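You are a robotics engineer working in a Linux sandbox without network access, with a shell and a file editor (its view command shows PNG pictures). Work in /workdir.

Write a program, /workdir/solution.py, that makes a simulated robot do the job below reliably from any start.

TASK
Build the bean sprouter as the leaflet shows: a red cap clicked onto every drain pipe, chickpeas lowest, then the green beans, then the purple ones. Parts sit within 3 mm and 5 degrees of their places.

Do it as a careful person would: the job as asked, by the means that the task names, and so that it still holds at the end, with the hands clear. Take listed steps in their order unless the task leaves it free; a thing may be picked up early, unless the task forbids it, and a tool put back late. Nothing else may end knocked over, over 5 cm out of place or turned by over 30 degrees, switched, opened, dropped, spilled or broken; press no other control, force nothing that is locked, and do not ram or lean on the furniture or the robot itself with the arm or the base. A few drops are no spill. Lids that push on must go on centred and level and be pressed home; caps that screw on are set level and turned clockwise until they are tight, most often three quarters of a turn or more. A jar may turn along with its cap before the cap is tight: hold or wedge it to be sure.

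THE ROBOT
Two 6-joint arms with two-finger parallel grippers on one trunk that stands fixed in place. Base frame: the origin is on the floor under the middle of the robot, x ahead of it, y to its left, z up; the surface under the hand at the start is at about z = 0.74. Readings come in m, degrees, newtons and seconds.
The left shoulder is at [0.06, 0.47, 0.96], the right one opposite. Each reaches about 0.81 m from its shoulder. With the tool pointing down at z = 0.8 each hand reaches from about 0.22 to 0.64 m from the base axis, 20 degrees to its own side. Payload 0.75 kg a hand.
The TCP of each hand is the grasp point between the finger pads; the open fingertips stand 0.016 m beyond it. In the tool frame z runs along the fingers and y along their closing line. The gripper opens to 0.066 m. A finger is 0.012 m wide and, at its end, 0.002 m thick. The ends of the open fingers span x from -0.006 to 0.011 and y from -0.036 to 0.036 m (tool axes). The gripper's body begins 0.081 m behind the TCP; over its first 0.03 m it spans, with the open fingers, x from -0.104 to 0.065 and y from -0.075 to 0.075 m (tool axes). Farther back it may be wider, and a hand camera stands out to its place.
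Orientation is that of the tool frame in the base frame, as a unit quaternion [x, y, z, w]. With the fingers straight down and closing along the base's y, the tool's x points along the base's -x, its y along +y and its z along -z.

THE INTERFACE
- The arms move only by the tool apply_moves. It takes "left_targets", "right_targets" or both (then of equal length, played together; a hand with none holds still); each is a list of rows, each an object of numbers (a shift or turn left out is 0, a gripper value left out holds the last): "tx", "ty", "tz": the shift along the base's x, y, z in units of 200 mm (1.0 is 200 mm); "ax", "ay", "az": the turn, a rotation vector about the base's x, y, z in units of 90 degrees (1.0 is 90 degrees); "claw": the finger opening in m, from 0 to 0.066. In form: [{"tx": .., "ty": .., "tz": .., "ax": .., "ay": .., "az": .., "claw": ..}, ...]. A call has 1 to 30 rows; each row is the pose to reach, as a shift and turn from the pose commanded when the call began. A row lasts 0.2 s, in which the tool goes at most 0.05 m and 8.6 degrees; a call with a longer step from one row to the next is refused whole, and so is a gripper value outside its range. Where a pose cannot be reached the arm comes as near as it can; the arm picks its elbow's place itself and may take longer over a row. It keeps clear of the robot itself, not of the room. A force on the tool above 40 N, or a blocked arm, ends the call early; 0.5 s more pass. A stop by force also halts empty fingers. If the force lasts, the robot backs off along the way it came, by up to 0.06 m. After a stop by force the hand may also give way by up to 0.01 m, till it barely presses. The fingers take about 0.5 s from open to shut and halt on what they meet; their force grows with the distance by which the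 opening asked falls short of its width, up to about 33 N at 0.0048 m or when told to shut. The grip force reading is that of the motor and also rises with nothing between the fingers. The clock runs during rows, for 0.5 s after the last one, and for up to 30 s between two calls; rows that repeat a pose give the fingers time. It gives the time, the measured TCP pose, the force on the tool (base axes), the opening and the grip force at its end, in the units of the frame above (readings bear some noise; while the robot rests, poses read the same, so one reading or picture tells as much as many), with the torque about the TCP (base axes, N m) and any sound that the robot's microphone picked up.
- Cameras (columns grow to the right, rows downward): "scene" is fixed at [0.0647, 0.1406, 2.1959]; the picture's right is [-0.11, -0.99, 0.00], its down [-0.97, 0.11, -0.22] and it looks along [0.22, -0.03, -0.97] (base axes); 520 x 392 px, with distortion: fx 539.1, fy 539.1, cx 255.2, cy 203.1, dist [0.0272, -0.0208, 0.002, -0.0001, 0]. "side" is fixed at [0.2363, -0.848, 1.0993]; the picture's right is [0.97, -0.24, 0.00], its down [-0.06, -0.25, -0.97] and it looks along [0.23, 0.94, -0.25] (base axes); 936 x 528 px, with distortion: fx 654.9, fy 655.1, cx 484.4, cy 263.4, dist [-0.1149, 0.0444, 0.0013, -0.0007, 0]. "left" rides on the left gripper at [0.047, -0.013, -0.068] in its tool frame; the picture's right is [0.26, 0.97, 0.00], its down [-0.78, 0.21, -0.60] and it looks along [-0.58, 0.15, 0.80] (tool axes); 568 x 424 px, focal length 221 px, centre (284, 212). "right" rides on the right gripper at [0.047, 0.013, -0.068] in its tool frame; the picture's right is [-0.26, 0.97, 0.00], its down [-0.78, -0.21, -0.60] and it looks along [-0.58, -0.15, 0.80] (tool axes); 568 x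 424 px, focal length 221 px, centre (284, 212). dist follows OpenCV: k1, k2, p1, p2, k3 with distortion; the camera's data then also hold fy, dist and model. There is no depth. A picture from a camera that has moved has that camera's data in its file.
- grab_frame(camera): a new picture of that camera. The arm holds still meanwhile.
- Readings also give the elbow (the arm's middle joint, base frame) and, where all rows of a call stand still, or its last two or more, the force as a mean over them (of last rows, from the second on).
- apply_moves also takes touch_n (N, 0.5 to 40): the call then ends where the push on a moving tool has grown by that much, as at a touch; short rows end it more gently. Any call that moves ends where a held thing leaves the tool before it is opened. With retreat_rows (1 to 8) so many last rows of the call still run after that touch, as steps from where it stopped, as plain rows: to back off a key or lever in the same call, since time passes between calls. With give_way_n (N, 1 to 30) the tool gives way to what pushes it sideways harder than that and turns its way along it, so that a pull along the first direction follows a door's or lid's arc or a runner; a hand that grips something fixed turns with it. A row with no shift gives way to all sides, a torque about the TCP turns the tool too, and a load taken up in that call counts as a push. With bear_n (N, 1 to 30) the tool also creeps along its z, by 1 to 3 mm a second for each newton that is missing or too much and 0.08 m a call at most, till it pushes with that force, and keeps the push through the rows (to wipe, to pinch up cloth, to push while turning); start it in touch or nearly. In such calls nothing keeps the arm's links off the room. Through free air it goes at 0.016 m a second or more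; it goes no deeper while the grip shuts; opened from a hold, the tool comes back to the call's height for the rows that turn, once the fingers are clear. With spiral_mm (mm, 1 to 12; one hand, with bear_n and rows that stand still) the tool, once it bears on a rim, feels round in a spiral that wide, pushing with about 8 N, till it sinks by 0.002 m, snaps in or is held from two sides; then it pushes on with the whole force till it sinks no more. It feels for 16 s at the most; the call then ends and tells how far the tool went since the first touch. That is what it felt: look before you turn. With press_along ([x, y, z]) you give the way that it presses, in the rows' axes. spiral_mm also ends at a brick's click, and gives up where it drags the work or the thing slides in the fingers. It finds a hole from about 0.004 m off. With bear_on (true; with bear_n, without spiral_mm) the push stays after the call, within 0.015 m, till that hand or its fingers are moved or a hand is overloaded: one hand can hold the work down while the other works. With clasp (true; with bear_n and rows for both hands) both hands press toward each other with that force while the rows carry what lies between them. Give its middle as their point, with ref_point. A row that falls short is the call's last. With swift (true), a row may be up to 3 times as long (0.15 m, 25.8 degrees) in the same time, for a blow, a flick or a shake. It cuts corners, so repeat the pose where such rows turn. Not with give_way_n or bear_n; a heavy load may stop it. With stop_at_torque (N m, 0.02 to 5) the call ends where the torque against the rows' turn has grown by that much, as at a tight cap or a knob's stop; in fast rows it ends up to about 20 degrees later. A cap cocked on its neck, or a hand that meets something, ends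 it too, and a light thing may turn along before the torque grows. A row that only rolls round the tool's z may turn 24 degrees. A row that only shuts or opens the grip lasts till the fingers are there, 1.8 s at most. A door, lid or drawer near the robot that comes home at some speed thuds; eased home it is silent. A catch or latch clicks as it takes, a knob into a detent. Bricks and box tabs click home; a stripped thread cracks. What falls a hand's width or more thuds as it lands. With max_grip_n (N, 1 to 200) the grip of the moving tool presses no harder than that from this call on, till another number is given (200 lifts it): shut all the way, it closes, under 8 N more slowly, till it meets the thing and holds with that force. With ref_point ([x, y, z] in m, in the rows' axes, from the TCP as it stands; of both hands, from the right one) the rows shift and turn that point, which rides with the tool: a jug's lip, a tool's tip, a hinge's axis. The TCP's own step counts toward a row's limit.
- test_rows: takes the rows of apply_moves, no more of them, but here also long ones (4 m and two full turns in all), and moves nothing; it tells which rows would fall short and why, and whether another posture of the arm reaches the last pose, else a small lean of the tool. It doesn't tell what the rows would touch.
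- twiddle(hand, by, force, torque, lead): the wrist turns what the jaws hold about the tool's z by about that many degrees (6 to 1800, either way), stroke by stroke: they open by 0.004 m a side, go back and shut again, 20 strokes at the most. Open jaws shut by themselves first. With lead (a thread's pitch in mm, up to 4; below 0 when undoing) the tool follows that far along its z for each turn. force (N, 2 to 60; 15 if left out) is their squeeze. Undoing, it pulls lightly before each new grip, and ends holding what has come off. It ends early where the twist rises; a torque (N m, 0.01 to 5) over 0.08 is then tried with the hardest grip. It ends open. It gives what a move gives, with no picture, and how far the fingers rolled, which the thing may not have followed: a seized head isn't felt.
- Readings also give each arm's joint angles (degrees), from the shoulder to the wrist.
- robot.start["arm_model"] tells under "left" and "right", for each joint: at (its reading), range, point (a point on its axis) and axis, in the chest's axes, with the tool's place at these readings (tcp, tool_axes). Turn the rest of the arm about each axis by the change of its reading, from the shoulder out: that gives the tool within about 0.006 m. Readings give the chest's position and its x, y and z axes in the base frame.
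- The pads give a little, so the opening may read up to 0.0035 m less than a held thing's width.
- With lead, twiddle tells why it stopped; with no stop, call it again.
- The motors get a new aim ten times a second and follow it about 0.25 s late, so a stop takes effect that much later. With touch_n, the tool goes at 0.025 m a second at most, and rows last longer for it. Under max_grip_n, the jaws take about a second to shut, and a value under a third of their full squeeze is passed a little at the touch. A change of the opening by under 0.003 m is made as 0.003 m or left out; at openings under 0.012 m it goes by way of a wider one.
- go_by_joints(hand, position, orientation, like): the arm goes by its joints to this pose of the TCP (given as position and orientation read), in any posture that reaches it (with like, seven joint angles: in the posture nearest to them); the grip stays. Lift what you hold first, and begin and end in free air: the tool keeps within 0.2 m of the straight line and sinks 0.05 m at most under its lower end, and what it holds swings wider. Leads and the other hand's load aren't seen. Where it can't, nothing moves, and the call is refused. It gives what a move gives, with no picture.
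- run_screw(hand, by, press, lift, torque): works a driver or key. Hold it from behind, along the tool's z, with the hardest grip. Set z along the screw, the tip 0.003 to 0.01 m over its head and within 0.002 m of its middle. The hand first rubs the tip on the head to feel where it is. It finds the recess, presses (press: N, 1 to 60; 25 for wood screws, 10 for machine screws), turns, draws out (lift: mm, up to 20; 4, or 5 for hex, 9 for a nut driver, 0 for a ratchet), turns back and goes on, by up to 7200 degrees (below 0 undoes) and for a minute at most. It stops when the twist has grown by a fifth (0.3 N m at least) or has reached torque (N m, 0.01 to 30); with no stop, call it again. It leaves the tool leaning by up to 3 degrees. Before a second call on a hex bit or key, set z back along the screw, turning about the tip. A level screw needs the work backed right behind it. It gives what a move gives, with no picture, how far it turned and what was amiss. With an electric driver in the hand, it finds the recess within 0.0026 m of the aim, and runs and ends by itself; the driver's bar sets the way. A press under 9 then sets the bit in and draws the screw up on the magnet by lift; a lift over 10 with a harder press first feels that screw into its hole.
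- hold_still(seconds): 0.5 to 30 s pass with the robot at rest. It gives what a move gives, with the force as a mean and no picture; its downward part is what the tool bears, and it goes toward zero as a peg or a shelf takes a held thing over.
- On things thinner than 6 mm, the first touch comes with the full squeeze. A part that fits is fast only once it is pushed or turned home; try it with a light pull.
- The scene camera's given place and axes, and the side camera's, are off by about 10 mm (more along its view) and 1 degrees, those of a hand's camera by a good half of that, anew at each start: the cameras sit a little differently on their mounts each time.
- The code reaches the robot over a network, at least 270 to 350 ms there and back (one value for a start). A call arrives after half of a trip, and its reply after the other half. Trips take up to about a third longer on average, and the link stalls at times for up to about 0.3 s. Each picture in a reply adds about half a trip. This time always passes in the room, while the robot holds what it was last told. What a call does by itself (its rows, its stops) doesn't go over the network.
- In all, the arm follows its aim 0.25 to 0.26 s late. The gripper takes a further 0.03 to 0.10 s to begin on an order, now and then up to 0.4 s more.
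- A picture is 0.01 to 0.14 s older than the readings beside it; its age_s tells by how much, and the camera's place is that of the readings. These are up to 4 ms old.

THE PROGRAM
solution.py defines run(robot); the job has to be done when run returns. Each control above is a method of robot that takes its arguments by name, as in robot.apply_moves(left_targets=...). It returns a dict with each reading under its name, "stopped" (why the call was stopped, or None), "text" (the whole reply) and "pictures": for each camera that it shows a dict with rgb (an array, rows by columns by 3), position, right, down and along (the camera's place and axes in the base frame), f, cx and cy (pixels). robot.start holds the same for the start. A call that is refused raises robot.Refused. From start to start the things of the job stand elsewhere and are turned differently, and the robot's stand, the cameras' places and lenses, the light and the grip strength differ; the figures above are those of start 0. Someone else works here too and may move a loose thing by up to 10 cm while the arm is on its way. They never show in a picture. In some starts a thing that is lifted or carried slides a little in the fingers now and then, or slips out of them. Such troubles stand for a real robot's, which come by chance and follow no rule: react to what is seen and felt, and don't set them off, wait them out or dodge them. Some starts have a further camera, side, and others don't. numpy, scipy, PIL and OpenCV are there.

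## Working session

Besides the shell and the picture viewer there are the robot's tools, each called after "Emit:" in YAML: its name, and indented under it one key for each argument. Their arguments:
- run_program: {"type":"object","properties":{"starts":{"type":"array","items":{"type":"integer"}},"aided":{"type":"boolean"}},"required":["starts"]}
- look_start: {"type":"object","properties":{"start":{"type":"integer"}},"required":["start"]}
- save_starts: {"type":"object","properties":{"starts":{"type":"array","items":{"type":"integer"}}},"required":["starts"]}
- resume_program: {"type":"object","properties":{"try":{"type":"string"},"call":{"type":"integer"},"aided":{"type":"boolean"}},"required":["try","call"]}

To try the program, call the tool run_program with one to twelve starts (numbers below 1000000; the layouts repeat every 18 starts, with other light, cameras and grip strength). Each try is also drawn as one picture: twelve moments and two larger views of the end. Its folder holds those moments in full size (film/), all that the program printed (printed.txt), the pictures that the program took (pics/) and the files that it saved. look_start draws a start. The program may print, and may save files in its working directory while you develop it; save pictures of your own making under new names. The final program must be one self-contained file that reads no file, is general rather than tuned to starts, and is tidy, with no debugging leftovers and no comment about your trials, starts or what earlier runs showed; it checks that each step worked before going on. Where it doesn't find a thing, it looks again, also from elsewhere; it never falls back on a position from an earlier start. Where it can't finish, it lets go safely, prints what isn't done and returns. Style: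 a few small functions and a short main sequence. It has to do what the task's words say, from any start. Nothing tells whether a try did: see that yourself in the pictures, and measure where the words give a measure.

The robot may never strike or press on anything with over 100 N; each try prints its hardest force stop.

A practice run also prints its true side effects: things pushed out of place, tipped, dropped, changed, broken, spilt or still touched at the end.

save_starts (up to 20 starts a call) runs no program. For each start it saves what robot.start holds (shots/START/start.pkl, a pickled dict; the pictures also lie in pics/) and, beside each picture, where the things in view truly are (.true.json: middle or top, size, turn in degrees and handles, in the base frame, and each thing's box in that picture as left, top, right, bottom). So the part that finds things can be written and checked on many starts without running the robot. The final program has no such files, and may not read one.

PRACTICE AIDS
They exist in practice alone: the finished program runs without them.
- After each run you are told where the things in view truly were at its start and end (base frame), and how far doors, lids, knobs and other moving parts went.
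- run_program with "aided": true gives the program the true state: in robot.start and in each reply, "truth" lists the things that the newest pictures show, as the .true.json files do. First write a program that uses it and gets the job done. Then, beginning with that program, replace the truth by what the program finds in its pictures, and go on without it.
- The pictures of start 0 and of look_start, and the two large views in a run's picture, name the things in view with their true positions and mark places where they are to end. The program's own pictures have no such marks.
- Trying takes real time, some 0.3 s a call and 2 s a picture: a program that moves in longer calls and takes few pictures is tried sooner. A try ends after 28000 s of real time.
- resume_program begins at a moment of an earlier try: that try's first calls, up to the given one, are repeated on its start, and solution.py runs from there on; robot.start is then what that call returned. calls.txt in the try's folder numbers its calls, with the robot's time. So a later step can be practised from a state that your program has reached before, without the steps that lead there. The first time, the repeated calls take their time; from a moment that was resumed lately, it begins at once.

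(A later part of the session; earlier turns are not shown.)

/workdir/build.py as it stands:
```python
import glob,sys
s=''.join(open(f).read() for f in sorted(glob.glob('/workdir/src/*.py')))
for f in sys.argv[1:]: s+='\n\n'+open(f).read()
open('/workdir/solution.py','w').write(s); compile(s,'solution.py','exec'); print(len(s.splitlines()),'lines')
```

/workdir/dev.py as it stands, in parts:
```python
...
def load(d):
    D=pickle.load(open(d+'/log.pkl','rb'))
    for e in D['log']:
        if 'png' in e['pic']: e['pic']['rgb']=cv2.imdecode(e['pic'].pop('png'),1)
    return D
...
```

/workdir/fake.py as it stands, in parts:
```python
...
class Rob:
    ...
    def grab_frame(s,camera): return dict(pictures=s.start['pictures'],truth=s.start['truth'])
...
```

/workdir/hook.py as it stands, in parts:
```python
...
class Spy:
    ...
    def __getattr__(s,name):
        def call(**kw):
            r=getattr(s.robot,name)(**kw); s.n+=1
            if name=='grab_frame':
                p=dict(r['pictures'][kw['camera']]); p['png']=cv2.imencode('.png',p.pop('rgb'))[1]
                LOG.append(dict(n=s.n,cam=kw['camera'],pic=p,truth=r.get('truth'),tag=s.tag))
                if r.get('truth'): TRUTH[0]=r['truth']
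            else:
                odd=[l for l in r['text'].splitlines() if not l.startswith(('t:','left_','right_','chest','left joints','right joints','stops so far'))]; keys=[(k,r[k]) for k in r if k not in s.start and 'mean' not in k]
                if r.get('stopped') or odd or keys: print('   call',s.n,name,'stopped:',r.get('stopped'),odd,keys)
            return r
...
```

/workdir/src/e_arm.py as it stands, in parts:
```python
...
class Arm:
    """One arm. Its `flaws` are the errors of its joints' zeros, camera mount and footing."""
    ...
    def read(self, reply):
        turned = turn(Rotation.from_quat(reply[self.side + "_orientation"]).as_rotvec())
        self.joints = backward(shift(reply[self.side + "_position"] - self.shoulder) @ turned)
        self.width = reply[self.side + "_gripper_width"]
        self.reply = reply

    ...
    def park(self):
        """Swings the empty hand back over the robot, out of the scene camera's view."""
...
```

View /workdir/start0/pics/000_scene.png

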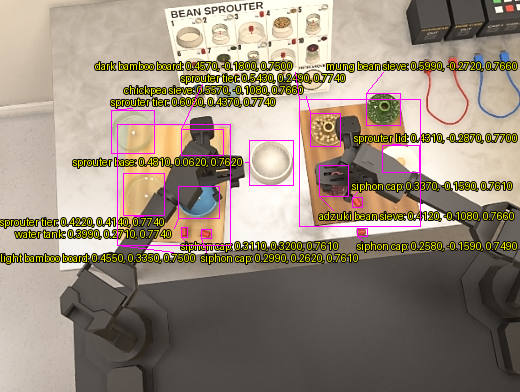

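View /workdir/start0/pics/000_side.png

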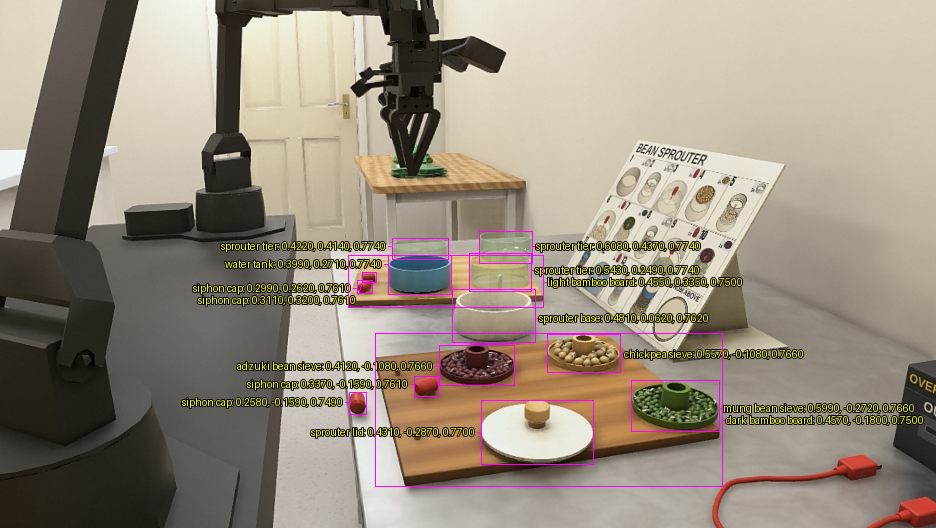

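```bash
cd /workdir && cat x1.py x4.py t4.py t6.py mont.py; ls runs/006_start0/pics runs/012_start0 runs/012_start0/*; cat shots/0/pics/000_scene.true.json | python3 -c "
import json,sys
d=json.load(sys.stdin)
for t in d['things']: print(t)"
```

```text
def true_bench(robot):
    b=Bench()
    for t in TRUTH[0]:
        if 'board' in t['name']: b.boards.append(shift(t['centre'])@spin(Z,(t['yaw']+90)*DEG))
        elif t['name'] in NAMES and 'foot_top_z' in t: b.loose.append(tpart(t))
    return b
TURNS=product(ring(24),downward([-20,0,15,30]))
def cal_arm(arm,bench,kinds):
    sight=[]; marks=[p for k in kinds for p in bench.loose if p.kind==k]; orig={id(p):p.foot.copy() for p in marks}
    for i,(yaw,tilt) in enumerate([(0,0),(0,25),(-80,0),(80,0),(40,30),(-40,30),(130,15),(-130,15),(0,-20),(0,0),(60,15),(-60,15)]):
        part=marks[i%len(marks)]; d=part.foot-arm.shoulder
        want=spin(Z,np.arctan2(d[1],d[0])+yaw*DEG)@downward(tilt)
        t=time.time(); goal=viewpoint(arm,bench,part,TURNS,norm(rotvec(TURNS@inv(want)))*1.5,0.17); t1=time.time()
        if goal is None: print('no view'); continue
        travel(arm,bench,goal); arm.robot.tag='cal '+part.kind; view=arm.look()
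        fit=find_round(view,part,0.05,5*DEG) if len(sight)<4 else fit_round(view,part,(4*MM,4*MM,2*DEG)); t2=time.time()
        print(arm.side,part.kind,(arm.joints/DEG).round(),'miss',origin(inv(goal)@arm.pose)/MM,'fit',(fit.foot-part.foot)/MM,fit.axis[:2]/DEG,'%.2f'%fit.quality,'t %.1f %.1f'%(t1-t,t2-t1))
        if fit.quality>.45:
            sight.append((part,view.joints,fit.moved(inv(view.pose))))
            for p in marks: p.foot=orig[id(p)].copy()
            r=calibrate(arm,sight)
    print(arm.flaws[:6]/DEG,arm.flaws[6:9]/MM,arm.flaws[9:12]/DEG,arm.flaws[12:]/MM,'rms',np.sqrt((r**2).mean(0)),[(p.foot-orig[id(p)])/MM for p in marks])
    arm.doubt=0.012
    EXTRA[arm.side]=dict(flaws=arm.flaws.copy(),sight=[(p.kind,j,s.__dict__) for p,j,s in sight])
@devrun
def run(robot):
    L,R=Arm(robot,'left'),Arm(robot,'right'); L.park(); R.park(); robot.tag='scene'; robot.grab_frame(camera='scene')
    rng=np.random.default_rng(0)
    for arm,kinds in ((L,['tank','base']),(R,['purple beans','base','lid'])):
        TRUTH[0]=LOG[0]['truth']+[t for t in robot.start['truth'] if 'board' in t['name']]; bench=true_bench(robot); cal_arm(arm,bench,kinds)
        for p in sorted(bench.loose,key=lambda p:np.arctan2(*(p.foot-arm.shoulder)[:2])):
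            if (p.foot[1]>0)!=(arm is L) or p.kind not in('cap','tier','chickpeas'): continue
            for k in range(2 if p.kind=='cap' else 1):
                d=p.foot-arm.shoulder; want=spin(Z,np.arctan2(d[1],d[0])+(k-.5)*100*DEG*(p.kind=='cap'))@downward(0)
                goal=viewpoint(arm,bench,p,TURNS,norm(rotvec(TURNS@inv(want))),0.13 if p.kind=='cap' else .16)
                travel(arm,bench,goal); robot.tag=p.kind; v=arm.look(); v.entry['part']=p
        travel(arm,bench,shift(arm.shoulder+[.3,-.15*arm.sign,.05])@spin(Z,-30*DEG*arm.sign)@downward(0)); arm.park()
def run(robot):
    D=pickle.load(open('/workdir/runs/010_start0/log.pkl','rb')); r=robot.start; robot=Spy(robot); robot.start=D['start']
    L=Arm(robot,'left'); L.flaws=D['log'][-2]['flaws']; L.read(r); m=[m for m in D['moves'] if m['n']==124][0]; L.lag=m['lag']; L.aim=m['path'][-1]-L.lag; L.claw=0
    L.held=Part(**D['extra']['state']['held']); g=L.pose; print(r.keys())
    for f in (10,20,30,40):
        joints=L.solve(g); levers=(forward(joints+1e-6*np.eye(6))-forward(joints))[:,2,3]/1e-6; lead=-levers*f/STIFFNESS-np.clip(levers/.05,-1,1)*FRICTION
        ok=L.play(joints-L.lag+np.outer([.3,.5,.7,.85,1,1,1],lead)); report(L,g,f); print((L.joints-L.aim-L.lag)/DEG, L.reply['left_moment'])
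        L.play(np.array([joints-L.lag]*3)); report(L,g,'off')
        print([(t['name'][-4:],t['centre'],t['tilt']) for t in robot.grab_frame(camera='left')['truth'] if abs(t['centre'][1]-.063)<.02])
        if not ok: break
def report(arm,goal,tag=''):
    h=arm.held.moved(arm.pose); print('  ',tag,arm.robot.n,'res',(origin(arm.pose)-origin(goal))/MM,rotvec(arm.pose@inv(goal))/DEG,'foot z %.1f'%(h.foot[2]/MM),'F',arm.reply[arm.side+'_force'],arm.reply.get(arm.side+'_mean force'),arm.width)
from dev import *
ims=[]
for d in sys.argv[1:]:
  D=load(d); caps=[tpart(t) for t in D['log'][0]['truth'] if t['name']=='siphon cap']
  for e in D['log']:
    if e['cam']=='scene' : continue
    a=Arm(Fake(D['start']),e['cam']); a.flaws=D['extra'][e['cam']]['flaws']; v=View(e['pic'],a.camera(e['joints']))
    for i,c in enumerate(caps):
        u=v.project(c.middle)
        if norm(c.middle-v.eye)>.22 or not v.sees(u+ring(8)[None,:,:2,0]*25).all(): continue
        t=time.time(); f,m=find_cap(v,c.middle,.02)
        if f is None: print(i,'none'); continue
        print(i,e['cam'],'d %.0f'%(norm(c.middle-v.eye)/MM),(f.middle-c.middle)/MM,'yaw %.0f lean %.0f'%(np.arctan2(f.axis[1],f.axis[0])/DEG,f.lean/DEG),'q %.2f margin %.1f t %.1f'%(f.quality,m,time.time()-t))
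        u=v.project(f.middle).astype(int); im=draw(v,[f],4)
        for p in cap_edge(v,f.middle): cv2.circle(im,tuple(((p+.5)*4-.5).round().astype(int)),1,(255,0,0),-1)
        ims.append(im[max(0,u[1]*4-130):u[1]*4+130,max(0,u[0]*4-130):u[0]*4+130])
mont(ims[:36],'v/m.png',6,1)
from dev import *
D=load(sys.argv[1]); ims=[]
for e in D['log'][int(sys.argv[2]):int(sys.argv[3])]:
    im=e['pic']['rgb'][:,:,::-1].copy()
    if e['cam']=='side': im=im[100:524,200:768].copy()
    cv2.putText(im,'%d %s'%(e['n'],e['tag']),(3,16),0,.6,(0,0,255),2); ims.append(im)
mont(ims,'v/m.png',4,float(sys.argv[4]) if len(sys.argv)>4 else .75)
import sys,cv2,numpy as np,glob,os
def mont(files,out,cols=3,scale=1.0,crop=None):
    ims=[]
    for f in files:
        im=cv2.imread(f) if isinstance(f,str) else f
        if crop: im=im[crop[1]:crop[3],crop[0]:crop[2]]
        if scale!=1: im=cv2.resize(im,None,fx=scale,fy=scale,interpolation=cv2.INTER_CUBIC if scale>1 else cv2.INTER_AREA)
        im=im.copy()
        if isinstance(f,str): cv2.putText(im,os.path.basename(f)[:-4],(3,14),0,0.5,(0,0,255),1)
        ims.append(im)
    h=max(i.shape[0] for i in ims); w=max(i.shape[1] for i in ims)
    rows=(len(ims)+cols-1)//cols
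    M=np.zeros((rows*h,cols*w,3),np.uint8)
    for k,i in enumerate(ims): M[k//cols*h:k//cols*h+i.shape[0],k%cols*w:k%cols*w+i.shape[1]]=i
    cv2.imwrite(out,M)
if __name__=='__main__':
    import argparse
    a=argparse.ArgumentParser(); a.add_argument('files',nargs='+'); a.add_argument('-o',default='v/m.png'); a.add_argument('-c',type=int,default=3); a.add_argument('-s',type=float,default=1); a.add_argument('--crop',type=int,nargs=4)
    a=a.parse_args(); mont(a.files,a.o,a.c,a.s,a.crop)
runs/012_start0/calls.txt
runs/012_start0/film.png
runs/012_start0/printed.txt
runs/012_start0/solution.py

runs/006_start0/pics:
000_left.json
000_left.png
000_right.json
000_right.png
000_scene.json
000_scene.png
000_side.json
000_side.png
003_scene.json
003_scene.png

runs/012_start0:
calls.txt
film
film.png
pics
printed.txt
solution.py

runs/012_start0/film:
00_0s.png
01_20s.png
02_39s.png
03_50s.png
04_69s.png
05_90s.png
06_108s.png
07_130s.png
08_156s.png
09_176s.png
10_210s.png
11_243s.png

runs/012_start0/pics:
157_left.json
157_left.png
161_left.json
161_left.png
164_left.json
164_left.png
{'name': 'sprouter base', 'centre': [0.481, 0.062, 0.762], 'size': [0.124, 0.124, 0.045], 'yaw': -106.0, 'tilt': 0, 'foot_top_z': [0.74, 0.785], 'box': [249, 140, 293, 185]}
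{'name': 'sprouter tier', 'centre': [0.608, 0.437, 0.774], 'size': [0.112, 0.112, 0.044], 'yaw': -146.0, 'tilt': 0, 'foot_top_z': [0.752, 0.796], 'box': [111, 110, 154, 153]}
{'name': 'chickpea sieve', 'centre': [0.557, -0.108, 0.766], 'size': [0.095, 0.095, 0.028], 'yaw': -90.0, 'tilt': 0, 'foot_top_z': [0.752, 0.78], 'box': [310, 113, 340, 146]}
{'name': 'sprouter tier', 'centre': [0.543, 0.249, 0.774], 'size': [0.112, 0.112, 0.044], 'yaw': -99.0, 'tilt': 0, 'foot_top_z': [0.752, 0.796], 'box': [181, 129, 223, 155]}
{'name': 'mung bean sieve', 'centre': [0.599, -0.272, 0.766], 'size': [0.095, 0.095, 0.028], 'yaw': -14.0, 'tilt': 0, 'foot_top_z': [0.752, 0.78], 'box': [366, 93, 400, 125]}
{'name': 'sprouter tier', 'centre': [0.422, 0.414, 0.774], 'size': [0.112, 0.112, 0.044], 'yaw': -99.0, 'tilt': 0, 'foot_top_z': [0.752, 0.796], 'box': [123, 173, 164, 215]}
{'name': 'adzuki bean sieve', 'centre': [0.412, -0.108, 0.766], 'size': [0.095, 0.095, 0.028], 'yaw': -90.0, 'tilt': 0, 'foot_top_z': [0.752, 0.78], 'box': [319, 165, 348, 196]}
{'name': 'water tank', 'centre': [0.399, 0.271, 0.774], 'size': [0.112, 0.112, 0.044], 'yaw': -99.0, 'tilt': 0, 'foot_top_z': [0.752, 0.796], 'box': [178, 186, 219, 218]}
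{'name': 'sprouter lid', 'centre': [0.431, -0.287, 0.77], 'size': [0.114, 0.114, 0.036], 'yaw': -4.0, 'tilt': 0, 'foot_top_z': [0.752, 0.788], 'box': [382, 145, 419, 172]}
{'name': 'siphon cap', 'centre': [0.311, 0.32, 0.761], 'size': [0.018, 0.018, 0.024], 'yaw': -179.0, 'tilt': 90, 'foot_top_z': [0.752, 0.77], 'box': [181, 227, 187, 237]}
{'name': 'siphon cap', 'centre': [0.299, 0.262, 0.761], 'size': [0.018, 0.018, 0.024], 'yaw': -117.0, 'tilt': 90, 'foot_top_z': [0.752, 0.77], 'box': [201, 229, 211, 238]}
{'name': 'siphon cap', 'centre': [0.337, -0.159, 0.761], 'size': [0.018, 0.018, 0.024], 'yaw': -139.0, 'tilt': 90, 'foot_top_z': [0.752, 0.77], 'box': [352, 197, 362, 207]}
{'name': 'siphon cap', 'centre': [0.258, -0.159, 0.749], 'size': [0.018, 0.018, 0.024], 'yaw': 179.0, 'tilt': 89, 'foot_top_z': [0.736, 0.761], 'box': [357, 228, 367, 236]}
{'name': 'dark bamboo board', 'centre': [0.457, -0.18, 0.75], 'size': [0.29, 0.335, 0.02], 'yaw': -90.0, 'tilt': 0, 'foot_top_z': [0.74, 0.76], 'box': [299, 99, 420, 226]}
{'name': 'light bamboo board', 'centre': [0.455, 0.335, 0.75], 'size': [0.29, 0.335, 0.02], 'yaw': -99.0, 'tilt': 0, 'foot_top_z': [0.74, 0.76], 'box': [117, 124, 230, 245]}
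```

```bash
cd /workdir && python3 - <<'E'
s=open('hook.py').read()
s=s.replace("""odd=[l for l in r['text'].splitlines() if not l.startswith(('t:','left_','right_','chest','left joints','right joints','stops so far'))]; keys=[(k,r[k]) for k in r if k not in s.start and 'mean' not in k]
                if r.get('stopped') or odd or keys: print('   call',s.n,name,'stopped:',r.get('stopped'),odd,keys)""",
"""odd=[l for l in r['text'].splitlines() if not l.startswith(('t:','left_','right_','chest','left joints','right joints','stops so far')) and 'joints allow' not in l]
                if r.get('stopped') or odd: print('   call',s.n,name,'stopped:',r.get('stopped'),odd)""")
open('hook.py','w').write(s)
E
cat > x5.py <<'E'
@devrun
def run(robot):
    L,R=Arm(robot,'left'),Arm(robot,'right'); L.park(); R.park(); robot.tag='scene'; robot.grab_frame(camera='scene')
E
python3 build.py hook.py x5.py
```

```text
884 lines
```

Emit:
run_program:
  starts: [37,38,39,40,41,42,43,45,47,48,49,50]
  aided: true

```text
start 37: the program ran to its end; ended at 5 s after 3 calls; force stops 0; side effects: none; picture: runs/013_start37/film.png
truly, at the start (base frame, m): sprouter base middle [0.511, 0.06, 0.762], turned -89.0 degrees; sprouter tier middle [0.567, 0.473, 0.771], turned -85.0 degrees; chickpea sieve middle [0.545, -0.103, 0.766], turned -89.0 degrees; sprouter tier middle [0.557, 0.238, 0.774], turned -90.0 degrees; mung bean sieve middle [0.559, -0.277, 0.766], turned -100.0 degrees; sprouter tier middle [0.412, 0.382, 0.774], turned -90.0 degrees; adzuki bean sieve middle [0.43, -0.073, 0.766], turned -81.0 degrees; water tank middle [0.409, 0.217, 0.774], turned -107.0 degrees; sprouter lid middle [0.41, -0.211, 0.77], turned -166.0 degrees; siphon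 cap middle [0.297, 0.374, 0.761], turned 6.0 degrees; siphon cap middle [0.293, 0.303, 0.761], turned 35.0 degrees; siphon cap middle [0.283, -0.206, 0.761], turned -163.0 degrees; siphon cap middle [0.325, -0.352, 0.749], turned -140.0 degrees; light bamboo board middle [0.457, 0.31, 0.75], turned -90.0 degrees; dark bamboo board middle [0.445, -0.176, 0.75], turned -89.0 degrees
truly, at the end (base frame, m): sprouter base middle [0.511, 0.06, 0.762], turned -89.0 degrees; sprouter tier middle [0.567, 0.473, 0.771], turned -85.0 degrees; chickpea sieve middle [0.545, -0.103, 0.766], turned -89.0 degrees; sprouter tier middle [0.557, 0.238, 0.774], turned -90.0 degrees; mung bean sieve middle [0.559, -0.277, 0.766], turned -100.0 degrees; sprouter tier middle [0.412, 0.382, 0.774], turned -90.0 degrees; adzuki bean sieve middle [0.43, -0.073, 0.766], turned -81.0 degrees; water tank middle [0.409, 0.217, 0.774], turned -107.0 degrees; sprouter lid middle [0.41, -0.211, 0.77], turned -166.0 degrees; siphon cap middle [0.297, 0.374, 0.761], turned 6.0 degrees; siphon cap middle [0.293, 0.303, 0.761], turned 35.0 degrees; siphon cap middle [0.283, -0.206, 0.761], turned -163.0 degrees; siphon cap middle [0.325, -0.352, 0.749], turned -140.0 degrees
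calls 3 pics 1 real 7

start 38: the program ran to its end; ended at 5 s after 3 calls; force stops 0; side effects: none; picture: runs/013_start38/film.png
truly, at the start (base frame, m): sprouter base middle [0.55, 0.061, 0.762], turned 10.0 degrees; sprouter tier middle [0.601, 0.455, 0.773], turned 36.0 degrees; chickpea sieve middle [0.542, -0.11, 0.766], turned -86.0 degrees; sprouter tier middle [0.554, 0.232, 0.774], turned -92.0 degrees; mung bean sieve middle [0.582, -0.258, 0.766], turned 31.0 degrees; sprouter tier middle [0.367, 0.446, 0.774], turned -13.0 degrees; adzuki bean sieve middle [0.382, -0.097, 0.766], turned 15.0 degrees; water tank middle [0.409, 0.237, 0.774], turned -92.0 degrees; sprouter lid middle [0.406, -0.263, 0.77], turned -86.0 degrees; siphon cap middle [0.301, 0.249, 0.761], turned 39.0 degrees; siphon cap middle [0.31, 0.321, 0.761], turned 102.0 degrees; siphon cap middle [0.303, -0.224, 0.761], turned -180.0 degrees; siphon cap middle [0.264, -0.314, 0.749], turned -178.0 degrees; light bamboo board middle [0.456, 0.307, 0.75], turned -92.0 degrees; dark bamboo board middle [0.446, -0.188, 0.75], turned -86.0 degrees
truly, at the end (base frame, m): sprouter base middle [0.55, 0.061, 0.762], turned 10.0 degrees; sprouter tier middle [0.601, 0.455, 0.773], turned 36.0 degrees; chickpea sieve middle [0.542, -0.11, 0.766], turned -86.0 degrees; sprouter tier middle [0.554, 0.232, 0.774], turned -92.0 degrees; mung bean sieve middle [0.582, -0.258, 0.766], turned 31.0 degrees; sprouter tier middle [0.367, 0.446, 0.774], turned -13.0 degrees; adzuki bean sieve middle [0.382, -0.097, 0.766], turned 15.0 degrees; water tank middle [0.409, 0.237, 0.774], turned -92.0 degrees; sprouter lid middle [0.406, -0.263, 0.77], turned -86.0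 degrees; siphon cap middle [0.301, 0.249, 0.761], turned 39.0 degrees; siphon cap middle [0.31, 0.321, 0.761], turned 102.0 degrees; siphon cap middle [0.303, -0.224, 0.761], turned -180.0 degrees; siphon cap middle [0.264, -0.314, 0.749], turned -178.0 degrees
calls 3 pics 1 real 7

start 39: the program ran to its end; ended at 5 s after 3 calls; force stops 0; side effects: none; picture: runs/013_start39/film.png
truly, at the start (base frame, m): sprouter base middle [0.557, 0.115, 0.762], turned -90.0 degrees; sprouter tier middle [0.644, 0.475, 0.774], turned 3.0 degrees; chickpea sieve middle [0.574, -0.018, 0.766], turned 176.0 degrees; sprouter tier middle [0.599, 0.273, 0.774], turned -90.0 degrees; mung bean sieve middle [0.576, -0.178, 0.766], turned 74.0 degrees; sprouter tier middle [0.455, 0.506, 0.771], turned 5.0 degrees; adzuki bean sieve middle [0.451, -0.044, 0.766], turned -92.0 degrees; water tank middle [0.454, 0.272, 0.774], turned -90.0 degrees; sprouter lid middle [0.432, -0.231, 0.77], turned 9.0 degrees; siphon cap middle [0.491, 0.37, 0.761], turned 51.0 degrees; siphon cap middle [0.439, 0.384, 0.761], turned 11.0 degrees; siphon cap middle [0.336, -0.13, 0.761], turned 21.0 degrees; siphon cap middle [0.344, -0.192, 0.764], turned -92.0 degrees; dark bamboo board middle [0.493, -0.118, 0.75], turned -92.0 degrees; light bamboo board middle [0.498, 0.344, 0.75], turned -90.0 degrees
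truly, at the end (base frame, m): sprouter base middle [0.557, 0.115, 0.762], turned -90.0 degrees; sprouter tier middle [0.644, 0.475, 0.774], turned 3.0 degrees; chickpea sieve middle [0.574, -0.018, 0.766], turned 176.0 degrees; sprouter tier middle [0.599, 0.273, 0.774], turned -90.0 degrees; mung bean sieve middle [0.576, -0.178, 0.766], turned 74.0 degrees; sprouter tier middle [0.455, 0.506, 0.771], turned 5.0 degrees; adzuki bean sieve middle [0.451, -0.044, 0.766], turned -92.0 degrees; water tank middle [0.454, 0.272, 0.774], turned -90.0 degrees; sprouter lid middle [0.432, -0.231, 0.77], turned 9.0 degrees; siphon cap middle [0.491, 0.37, 0.761], turned 51.0 degrees; siphon cap middle [0.439, 0.384, 0.761], turned 11.0 degrees; siphon cap middle [0.336, -0.13, 0.761], turned 21.0 degrees; siphon cap middle [0.344, -0.192, 0.764], turned -92.0 degrees
calls 3 pics 1 real 7

start 40: the program ran to its end; ended at 5 s after 3 calls; force stops 0; side effects: none; picture: runs/013_start40/film.png
truly, at the start (base frame, m): sprouter base middle [0.571, 0.056, 0.762], turned -172.0 degrees; sprouter tier middle [0.589, 0.477, 0.77], turned 139.0 degrees; chickpea sieve middle [0.551, -0.127, 0.766], turned 18.0 degrees; sprouter tier middle [0.557, 0.238, 0.774], turned -90.0 degrees; mung bean sieve middle [0.586, -0.276, 0.766], turned -64.0 degrees; sprouter tier middle [0.412, 0.382, 0.774], turned -90.0 degrees; adzuki bean sieve middle [0.395, -0.081, 0.766], turned -163.0 degrees; water tank middle [0.401, 0.252, 0.774], turned 88.0 degrees; sprouter lid middle [0.412, -0.252, 0.77], turned -90.0 degrees; siphon cap middle [0.543, 0.366, 0.761], turned -12.0 degrees; siphon cap middle [0.31, 0.309, 0.761], turned 28.0 degrees; siphon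 cap middle [0.332, -0.336, 0.749], turned -6.0 degrees; siphon cap middle [0.476, -0.34, 0.749], turned -105.0 degrees; dark bamboo board middle [0.457, -0.18, 0.75], turned -90.0 degrees; light bamboo board middle [0.457, 0.31, 0.75], turned -90.0 degrees
truly, at the end (base frame, m): sprouter base middle [0.571, 0.056, 0.762], turned -172.0 degrees; sprouter tier middle [0.589, 0.477, 0.77], turned 139.0 degrees; chickpea sieve middle [0.551, -0.127, 0.766], turned 18.0 degrees; sprouter tier middle [0.557, 0.238, 0.774], turned -90.0 degrees; mung bean sieve middle [0.586, -0.276, 0.766], turned -64.0 degrees; sprouter tier middle [0.412, 0.382, 0.774], turned -90.0 degrees; adzuki bean sieve middle [0.395, -0.081, 0.766], turned -163.0 degrees; water tank middle [0.401, 0.252, 0.774], turned 88.0 degrees; sprouter lid middle [0.412, -0.252, 0.77], turned -90.0 degrees; siphon cap middle [0.543, 0.366, 0.761], turned -12.0 degrees; siphon cap middle [0.31, 0.309, 0.761], turned 28.0 degrees; siphon cap middle [0.332, -0.336, 0.749], turned -6.0 degrees; siphon cap middle [0.476, -0.34, 0.749], turned -105.0 degrees
calls 3 pics 1 real 8

start 41: the program ran to its end; ended at 5 s after 3 calls; force stops 0; side effects: none; picture: runs/013_start41/film.png
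truly, at the start (base frame, m): sprouter base middle [0.529, -0.141, 0.762], turned -90.0 degrees; sprouter tier middle [0.536, 0.249, 0.773], turned -107.0 degrees; chickpea sieve middle [0.523, -0.278, 0.766], turned -176.0 degrees; sprouter tier middle [0.54, 0.025, 0.774], turned -91.0 degrees; mung bean sieve middle [0.611, -0.471, 0.766], turned 114.0 degrees; sprouter tier middle [0.397, 0.171, 0.774], turned -91.0 degrees; adzuki bean sieve middle [0.412, -0.308, 0.766], turned -90.0 degrees; water tank middle [0.395, 0.027, 0.774], turned -91.0 degrees; sprouter lid middle [0.412, -0.452, 0.77], turned -90.0 degrees; siphon cap middle [0.391, 0.272, 0.749], turned 61.0 degrees; siphon cap middle [0.306, 0.257, 0.749], turned 74.0 degrees; siphon cap middle [0.547, -0.36, 0.761], turned -12.0 degrees; siphon cap middle [0.298, -0.354, 0.761], turned -177.0 degrees; light bamboo board middle [0.441, 0.099, 0.75], turned -91.0 degrees; dark bamboo board middle [0.457, -0.38, 0.75], turned -90.0 degrees
truly, at the end (base frame, m): sprouter base middle [0.529, -0.141, 0.762], turned -90.0 degrees; sprouter tier middle [0.536, 0.249, 0.773], turned -107.0 degrees; chickpea sieve middle [0.523, -0.278, 0.766], turned -176.0 degrees; sprouter tier middle [0.54, 0.025, 0.774], turned -91.0 degrees; mung bean sieve middle [0.611, -0.471, 0.766], turned 114.0 degrees; sprouter tier middle [0.397, 0.171, 0.774], turned -91.0 degrees; adzuki bean sieve middle [0.412, -0.308, 0.766], turned -90.0 degrees; water tank middle [0.395, 0.027, 0.774], turned -91.0 degrees; sprouter lid middle [0.412, -0.452, 0.77], turned -90.0 degrees; siphon cap middle [0.391, 0.272, 0.749], turned 61.0 degrees; siphon cap middle [0.306, 0.257, 0.749], turned 74.0 degrees; siphon cap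 middle [0.547, -0.36, 0.761], turned -12.0 degrees; siphon cap middle [0.298, -0.354, 0.761], turned -177.0 degrees
calls 3 pics 1 real 8

start 42: the program ran to its end; ended at 4 s after 3 calls; force stops 0; side effects: none; picture: runs/013_start42/film.png
truly, at the start (base frame, m): sprouter base middle [0.524, -0.034, 0.762], turned 17.0 degrees; sprouter tier middle [0.637, 0.335, 0.772], turned -118.0 degrees; chickpea sieve middle [0.552, -0.223, 0.766], turned -19.0 degrees; sprouter tier middle [0.557, 0.138, 0.774], turned -90.0 degrees; mung bean sieve middle [0.588, -0.362, 0.766], turned 147.0 degrees; sprouter tier middle [0.412, 0.282, 0.774], turned -90.0 degrees; adzuki bean sieve middle [0.428, -0.2, 0.766], turned -90.0 degrees; water tank middle [0.412, 0.138, 0.774], turned -90.0 degrees; sprouter lid middle [0.434, -0.39, 0.77], turned 98.0 degrees; siphon cap middle [0.302, 0.344, 0.761], turned 143.0 degrees; siphon cap middle [0.31, 0.184, 0.761], turned -19.0 degrees; siphon cap middle [0.355, -0.196, 0.761], turned -41.0 degrees; siphon cap middle [0.322, -0.41, 0.761], turned -20.0 degrees; dark bamboo board middle [0.473, -0.272, 0.75], turned -90.0 degrees; light bamboo board middle [0.457, 0.21, 0.75], turned -90.0 degrees
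truly, at the end (base frame, m): sprouter base middle [0.524, -0.034, 0.762], turned 17.0 degrees; sprouter tier middle [0.637, 0.335, 0.772], turned -118.0 degrees; chickpea sieve middle [0.552, -0.223, 0.766], turned -19.0 degrees; sprouter tier middle [0.557, 0.138, 0.774], turned -90.0 degrees; mung bean sieve middle [0.588, -0.362, 0.766], turned 147.0 degrees; sprouter tier middle [0.412, 0.282, 0.774], turned -90.0 degrees; adzuki bean sieve middle [0.428, -0.2, 0.766], turned -90.0 degrees; water tank middle [0.412, 0.138, 0.774], turned -90.0 degrees; sprouter lid middle [0.434, -0.39, 0.77], turned 98.0 degrees; siphon cap middle [0.302, 0.344, 0.761], turned 143.0 degrees; siphon cap middle [0.31, 0.184, 0.761], turned -19.0 degrees; siphon cap middle [0.355, -0.196, 0.761], turned -41.0 degrees; siphon cap middle [0.322, -0.41, 0.761], turned -20.0 degrees
calls 3 pics 1 real 6

start 43: the program ran to its end; ended at 5 s after 3 calls; force stops 0; side effects: none; picture: runs/013_start43/film.png
truly, at the start (base frame, m): sprouter base middle [0.474, 0.069, 0.762], turned -98.0 degrees; sprouter tier middle [0.565, 0.474, 0.771], turned 5.0 degrees; chickpea sieve middle [0.541, -0.145, 0.766], turned -93.0 degrees; sprouter tier middle [0.557, 0.238, 0.774], turned -90.0 degrees; mung bean sieve middle [0.543, -0.256, 0.766], turned -90.0 degrees; sprouter tier middle [0.424, 0.472, 0.771], turned -8.0 degrees; adzuki bean sieve middle [0.369, -0.125, 0.766], turned -90.0 degrees; water tank middle [0.396, 0.215, 0.774], turned 89.0 degrees; sprouter lid middle [0.398, -0.256, 0.77], turned -90.0 degrees; siphon cap middle [0.382, 0.308, 0.761], turned 49.0 degrees; siphon cap middle [0.413, 0.354, 0.761], turned 85.0 degrees; siphon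 cap middle [0.295, -0.22, 0.761], turned 98.0 degrees; siphon cap middle [0.3, -0.302, 0.761], turned -47.0 degrees; light bamboo board middle [0.457, 0.31, 0.75], turned -90.0 degrees; dark bamboo board middle [0.444, -0.184, 0.75], turned -90.0 degrees
truly, at the end (base frame, m): sprouter base middle [0.474, 0.069, 0.762], turned -98.0 degrees; sprouter tier middle [0.565, 0.474, 0.771], turned 5.0 degrees; chickpea sieve middle [0.541, -0.145, 0.766], turned -93.0 degrees; sprouter tier middle [0.557, 0.238, 0.774], turned -90.0 degrees; mung bean sieve middle [0.543, -0.256, 0.766], turned -90.0 degrees; sprouter tier middle [0.424, 0.472, 0.771], turned -8.0 degrees; adzuki bean sieve middle [0.369, -0.125, 0.766], turned -90.0 degrees; water tank middle [0.396, 0.215, 0.774], turned 89.0 degrees; sprouter lid middle [0.398, -0.256, 0.77], turned -90.0 degrees; siphon cap middle [0.382, 0.308, 0.761], turned 49.0 degrees; siphon cap middle [0.413, 0.354, 0.761], turned 85.0 degrees; siphon cap middle [0.295, -0.22, 0.761], turned 98.0 degrees; siphon cap middle [0.3, -0.302, 0.761], turned -47.0 degrees
calls 3 pics 1 real 7

start 45: the program ran to its end; ended at 4 s after 3 calls; force stops 0; side effects: none; picture: runs/013_start45/film.png
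truly, at the start (base frame, m): sprouter base middle [0.544, -0.023, 0.762], turned 93.0 degrees; sprouter tier middle [0.531, 0.281, 0.774], turned -90.0 degrees; chickpea sieve middle [0.548, -0.25, 0.766], turned 128.0 degrees; sprouter tier middle [0.531, 0.137, 0.774], turned -90.0 degrees; mung bean sieve middle [0.549, -0.406, 0.766], turned 178.0 degrees; sprouter tier middle [0.372, 0.339, 0.774], turned 19.0 degrees; adzuki bean sieve middle [0.403, -0.221, 0.766], turned -85.0 degrees; water tank middle [0.386, 0.137, 0.774], turned -90.0 degrees; sprouter lid middle [0.415, -0.365, 0.77], turned -85.0 degrees; siphon cap middle [0.296, 0.23, 0.761], turned -105.0 degrees; siphon cap middle [0.45, 0.229, 0.761], turned 83.0 degrees; siphon cap middle [0.3, -0.29, 0.761], turned -38.0 degrees; siphon cap middle [0.291, -0.196, 0.761], turned -137.0 degrees; light bamboo board middle [0.431, 0.209, 0.75], turned -90.0 degrees; dark bamboo board middle [0.453, -0.289, 0.75], turned -85.0 degrees
truly, at the end (base frame, m): sprouter base middle [0.544, -0.023, 0.762], turned 93.0 degrees; sprouter tier middle [0.531, 0.281, 0.774], turned -90.0 degrees; chickpea sieve middle [0.548, -0.25, 0.766], turned 128.0 degrees; sprouter tier middle [0.531, 0.137, 0.774], turned -90.0 degrees; mung bean sieve middle [0.549, -0.406, 0.766], turned 178.0 degrees; sprouter tier middle [0.372, 0.339, 0.774], turned 19.0 degrees; adzuki bean sieve middle [0.403, -0.221, 0.766], turned -85.0 degrees; water tank middle [0.386, 0.137, 0.774], turned -90.0 degrees; sprouter lid middle [0.415, -0.365, 0.77], turned -85.0 degrees; siphon cap middle [0.296, 0.23, 0.761], turned -105.0 degrees; siphon cap middle [0.45, 0.229, 0.761], turned 83.0 degrees; siphon cap middle [0.3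, -0.29, 0.761], turned -38.0 degrees; siphon cap middle [0.291, -0.196, 0.761], turned -137.0 degrees
calls 3 pics 1 real 7

start 47: the program ran to its end; ended at 5 s after 3 calls; force stops 0; side effects: none; picture: runs/013_start47/film.png
truly, at the start (base frame, m): sprouter base middle [0.489, 0.065, 0.762], turned -92.0 degrees; sprouter tier middle [0.557, 0.382, 0.774], turned -90.0 degrees; chickpea sieve middle [0.558, -0.075, 0.766], turned -17.0 degrees; sprouter tier middle [0.547, 0.217, 0.774], turned 93.0 degrees; mung bean sieve middle [0.581, -0.273, 0.766], turned 139.0 degrees; sprouter tier middle [0.412, 0.382, 0.774], turned -90.0 degrees; adzuki bean sieve middle [0.412, -0.108, 0.766], turned -90.0 degrees; water tank middle [0.412, 0.238, 0.774], turned -90.0 degrees; sprouter lid middle [0.412, -0.252, 0.77], turned -90.0 degrees; siphon cap middle [0.568, 0.471, 0.749], turned 165.0 degrees; siphon cap middle [0.304, 0.305, 0.761], turned -177.0 degrees; siphon cap middle [0.312, -0.1, 0.764], turned -90.0 degrees; siphon cap middle [0.345, -0.343, 0.749], turned 169.0 degrees; dark bamboo board middle [0.457, -0.18, 0.75], turned -90.0 degrees; light bamboo board middle [0.457, 0.31, 0.75], turned -90.0 degrees
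truly, at the end (base frame, m): sprouter base middle [0.489, 0.065, 0.762], turned -92.0 degrees; sprouter tier middle [0.557, 0.382, 0.774], turned -90.0 degrees; chickpea sieve middle [0.558, -0.075, 0.766], turned -17.0 degrees; sprouter tier middle [0.547, 0.217, 0.774], turned 93.0 degrees; mung bean sieve middle [0.581, -0.273, 0.766], turned 139.0 degrees; sprouter tier middle [0.412, 0.382, 0.774], turned -90.0 degrees; adzuki bean sieve middle [0.412, -0.108, 0.766], turned -90.0 degrees; water tank middle [0.412, 0.238, 0.774], turned -90.0 degrees; sprouter lid middle [0.412, -0.252, 0.77], turned -90.0 degrees; siphon cap middle [0.568, 0.471, 0.749], turned 165.0 degrees; siphon cap middle [0.304, 0.305, 0.761], turned -177.0 degrees; siphon cap middle [0.312, -0.1, 0.764], turned -90.0 degrees; siphon cap middle [0.345, -0.343, 0.749], turned 169.0 degrees
calls 3 pics 1 real 9

start 48: the program ran to its end; ended at 5 s after 3 calls; force stops 0; side effects: none; picture: runs/013_start48/film.png
truly, at the start (base frame, m): sprouter base middle [0.497, -0.045, 0.762], turned 101.0 degrees; sprouter tier middle [0.582, 0.349, 0.774], turned 6.0 degrees; chickpea sieve middle [0.533, -0.26, 0.766], turned 178.0 degrees; sprouter tier middle [0.557, 0.138, 0.774], turned -90.0 degrees; mung bean sieve middle [0.609, -0.392, 0.766], turned -157.0 degrees; sprouter tier middle [0.412, 0.282, 0.774], turned -90.0 degrees; adzuki bean sieve middle [0.368, -0.216, 0.766], turned 88.0 degrees; water tank middle [0.412, 0.138, 0.774], turned -90.0 degrees; sprouter lid middle [0.402, -0.39, 0.77], turned 166.0 degrees; siphon cap middle [0.374, 0.371, 0.749], turned -41.0 degrees; siphon cap middle [0.294, 0.228, 0.761], turned 64.0 degrees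; siphon cap middle [0.263, -0.251, 0.752], turned 175.0 degrees; siphon cap middle [0.303, -0.447, 0.749], turned -4.0 degrees; dark bamboo board middle [0.457, -0.28, 0.75], turned -90.0 degrees; light bamboo board middle [0.457, 0.21, 0.75], turned -90.0 degrees
truly, at the end (base frame, m): sprouter base middle [0.497, -0.045, 0.762], turned 101.0 degrees; sprouter tier middle [0.582, 0.349, 0.774], turned 6.0 degrees; chickpea sieve middle [0.533, -0.26, 0.766], turned 178.0 degrees; sprouter tier middle [0.557, 0.138, 0.774], turned -90.0 degrees; mung bean sieve middle [0.609, -0.392, 0.766], turned -157.0 degrees; sprouter tier middle [0.412, 0.282, 0.774], turned -90.0 degrees; adzuki bean sieve middle [0.368, -0.216, 0.766], turned 88.0 degrees; water tank middle [0.412, 0.138, 0.774], turned -90.0 degrees; sprouter lid middle [0.402, -0.39, 0.77], turned 166.0 degrees; siphon cap middle [0.374, 0.371, 0.749], turned -41.0 degrees; siphon cap middle [0.294, 0.228, 0.761], turned 64.0 degrees; siphon cap middle [0.263, -0.251, 0.752], turned 175.0 degrees; siphon cap middle [0.303, -0.447, 0.749], turned -4.0 degrees
calls 3 pics 1 real 7

start 49: the program ran to its end; ended at 5 s after 3 calls; force stops 0; side effects: none; picture: runs/013_start49/film.png
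truly, at the start (base frame, m): sprouter base middle [0.544, 0.066, 0.762], turned -86.0 degrees; sprouter tier middle [0.556, 0.477, 0.77], turned -13.0 degrees; chickpea sieve middle [0.557, -0.113, 0.766], turned -90.0 degrees; sprouter tier middle [0.557, 0.238, 0.774], turned -90.0 degrees; mung bean sieve middle [0.615, -0.269, 0.766], turned 139.0 degrees; sprouter tier middle [0.361, 0.451, 0.774], turned 88.0 degrees; adzuki bean sieve middle [0.387, -0.086, 0.766], turned 24.0 degrees; water tank middle [0.412, 0.238, 0.774], turned -90.0 degrees; sprouter lid middle [0.412, -0.257, 0.77], turned -90.0 degrees; siphon cap middle [0.316, 0.356, 0.761], turned -38.0 degrees; siphon cap middle [0.521, 0.352, 0.761], turned -97.0 degrees; siphon cap middle [0.295, -0.102, 0.761], turned 153.0 degrees; siphon cap middle [0.297, -0.25, 0.761], turned 81.0 degrees; light bamboo board middle [0.457, 0.31, 0.75], turned -90.0 degrees; dark bamboo board middle [0.457, -0.185, 0.75], turned -90.0 degrees
truly, at the end (base frame, m): sprouter base middle [0.544, 0.066, 0.762], turned -86.0 degrees; sprouter tier middle [0.556, 0.477, 0.77], turned -13.0 degrees; chickpea sieve middle [0.557, -0.113, 0.766], turned -90.0 degrees; sprouter tier middle [0.557, 0.238, 0.774], turned -90.0 degrees; mung bean sieve middle [0.615, -0.269, 0.766], turned 139.0 degrees; sprouter tier middle [0.361, 0.451, 0.774], turned 88.0 degrees; adzuki bean sieve middle [0.387, -0.086, 0.766], turned 24.0 degrees; water tank middle [0.412, 0.238, 0.774], turned -90.0 degrees; sprouter lid middle [0.412, -0.257, 0.77], turned -90.0 degrees; siphon cap middle [0.316, 0.356, 0.761], turned -38.0 degrees; siphon cap middle [0.521, 0.352, 0.761], turned -97.0 degrees; siphon cap middle [0.295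, -0.102, 0.761], turned 153.0 degrees; siphon cap middle [0.297, -0.25, 0.761], turned 81.0 degrees
calls 3 pics 1 real 7

start 50: the program ran to its end; ended at 5 s after 3 calls; force stops 0; side effects: none; picture: runs/013_start50/film.png
truly, at the start (base frame, m): sprouter base middle [0.536, -0.029, 0.762], turned 165.0 degrees; sprouter tier middle [0.557, 0.282, 0.774], turned -90.0 degrees; chickpea sieve middle [0.548, -0.205, 0.766], turned -88.0 degrees; sprouter tier middle [0.557, 0.138, 0.774], turned -90.0 degrees; mung bean sieve middle [0.587, -0.401, 0.766], turned 24.0 degrees; sprouter tier middle [0.412, 0.282, 0.774], turned -90.0 degrees; adzuki bean sieve middle [0.403, -0.211, 0.766], turned -88.0 degrees; water tank middle [0.412, 0.138, 0.774], turned -90.0 degrees; sprouter lid middle [0.408, -0.376, 0.77], turned -7.0 degrees; siphon cap middle [0.524, 0.374, 0.749], turned -87.0 degrees; siphon cap middle [0.311, 0.112, 0.761], turned 180.0 degrees; siphon cap middle [0.262, -0.351, 0.749], turned 179.0 degrees; siphon cap middle [0.267, -0.264, 0.752], turned 156.0 degrees; light bamboo board middle [0.457, 0.21, 0.75], turned -90.0 degrees; dark bamboo board middle [0.451, -0.281, 0.75], turned -88.0 degrees
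truly, at the end (base frame, m): sprouter base middle [0.536, -0.029, 0.762], turned 165.0 degrees; sprouter tier middle [0.557, 0.282, 0.774], turned -90.0 degrees; chickpea sieve middle [0.548, -0.205, 0.766], turned -88.0 degrees; sprouter tier middle [0.557, 0.138, 0.774], turned -90.0 degrees; mung bean sieve middle [0.587, -0.401, 0.766], turned 24.0 degrees; sprouter tier middle [0.412, 0.282, 0.774], turned -90.0 degrees; adzuki bean sieve middle [0.403, -0.211, 0.766], turned -88.0 degrees; water tank middle [0.412, 0.138, 0.774], turned -90.0 degrees; sprouter lid middle [0.408, -0.376, 0.77], turned -7.0 degrees; siphon cap middle [0.524, 0.374, 0.749], turned -87.0 degrees; siphon cap middle [0.311, 0.112, 0.761], turned 180.0 degrees; siphon cap middle [0.262, -0.351, 0.749], turned 179.0 degrees; siphon cap middle [0.267, -0.264, 0.752], turned 156.0 degrees
calls 3 pics 1 real 7
```

```bash
cd /workdir && ls -l --time-style=full-iso runs/013_*/log.pkl | awk '{print $7,$9}'; python3 mont.py runs/013_start*/pics/003_scene.png -c 4 -s 0.95
```

```text
09:18:26.995451318 runs/013_start37/log.pkl
09:18:49.831450292 runs/013_start38/log.pkl
09:18:24.515451429 runs/013_start39/log.pkl
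09:18:26.887451323 runs/013_start40/log.pkl
09:18:49.567450304 runs/013_start41/log.pkl
09:18:48.675450344 runs/013_start42/log.pkl
09:18:25.675451377 runs/013_start43/log.pkl
09:19:13.015449251 runs/013_start45/log.pkl
09:19:14.475449185 runs/013_start47/log.pkl
09:19:12.571449271 runs/013_start48/log.pkl
09:19:12.247449286 runs/013_start49/log.pkl
09:18:49.007450329 runs/013_start50/log.pkl
```

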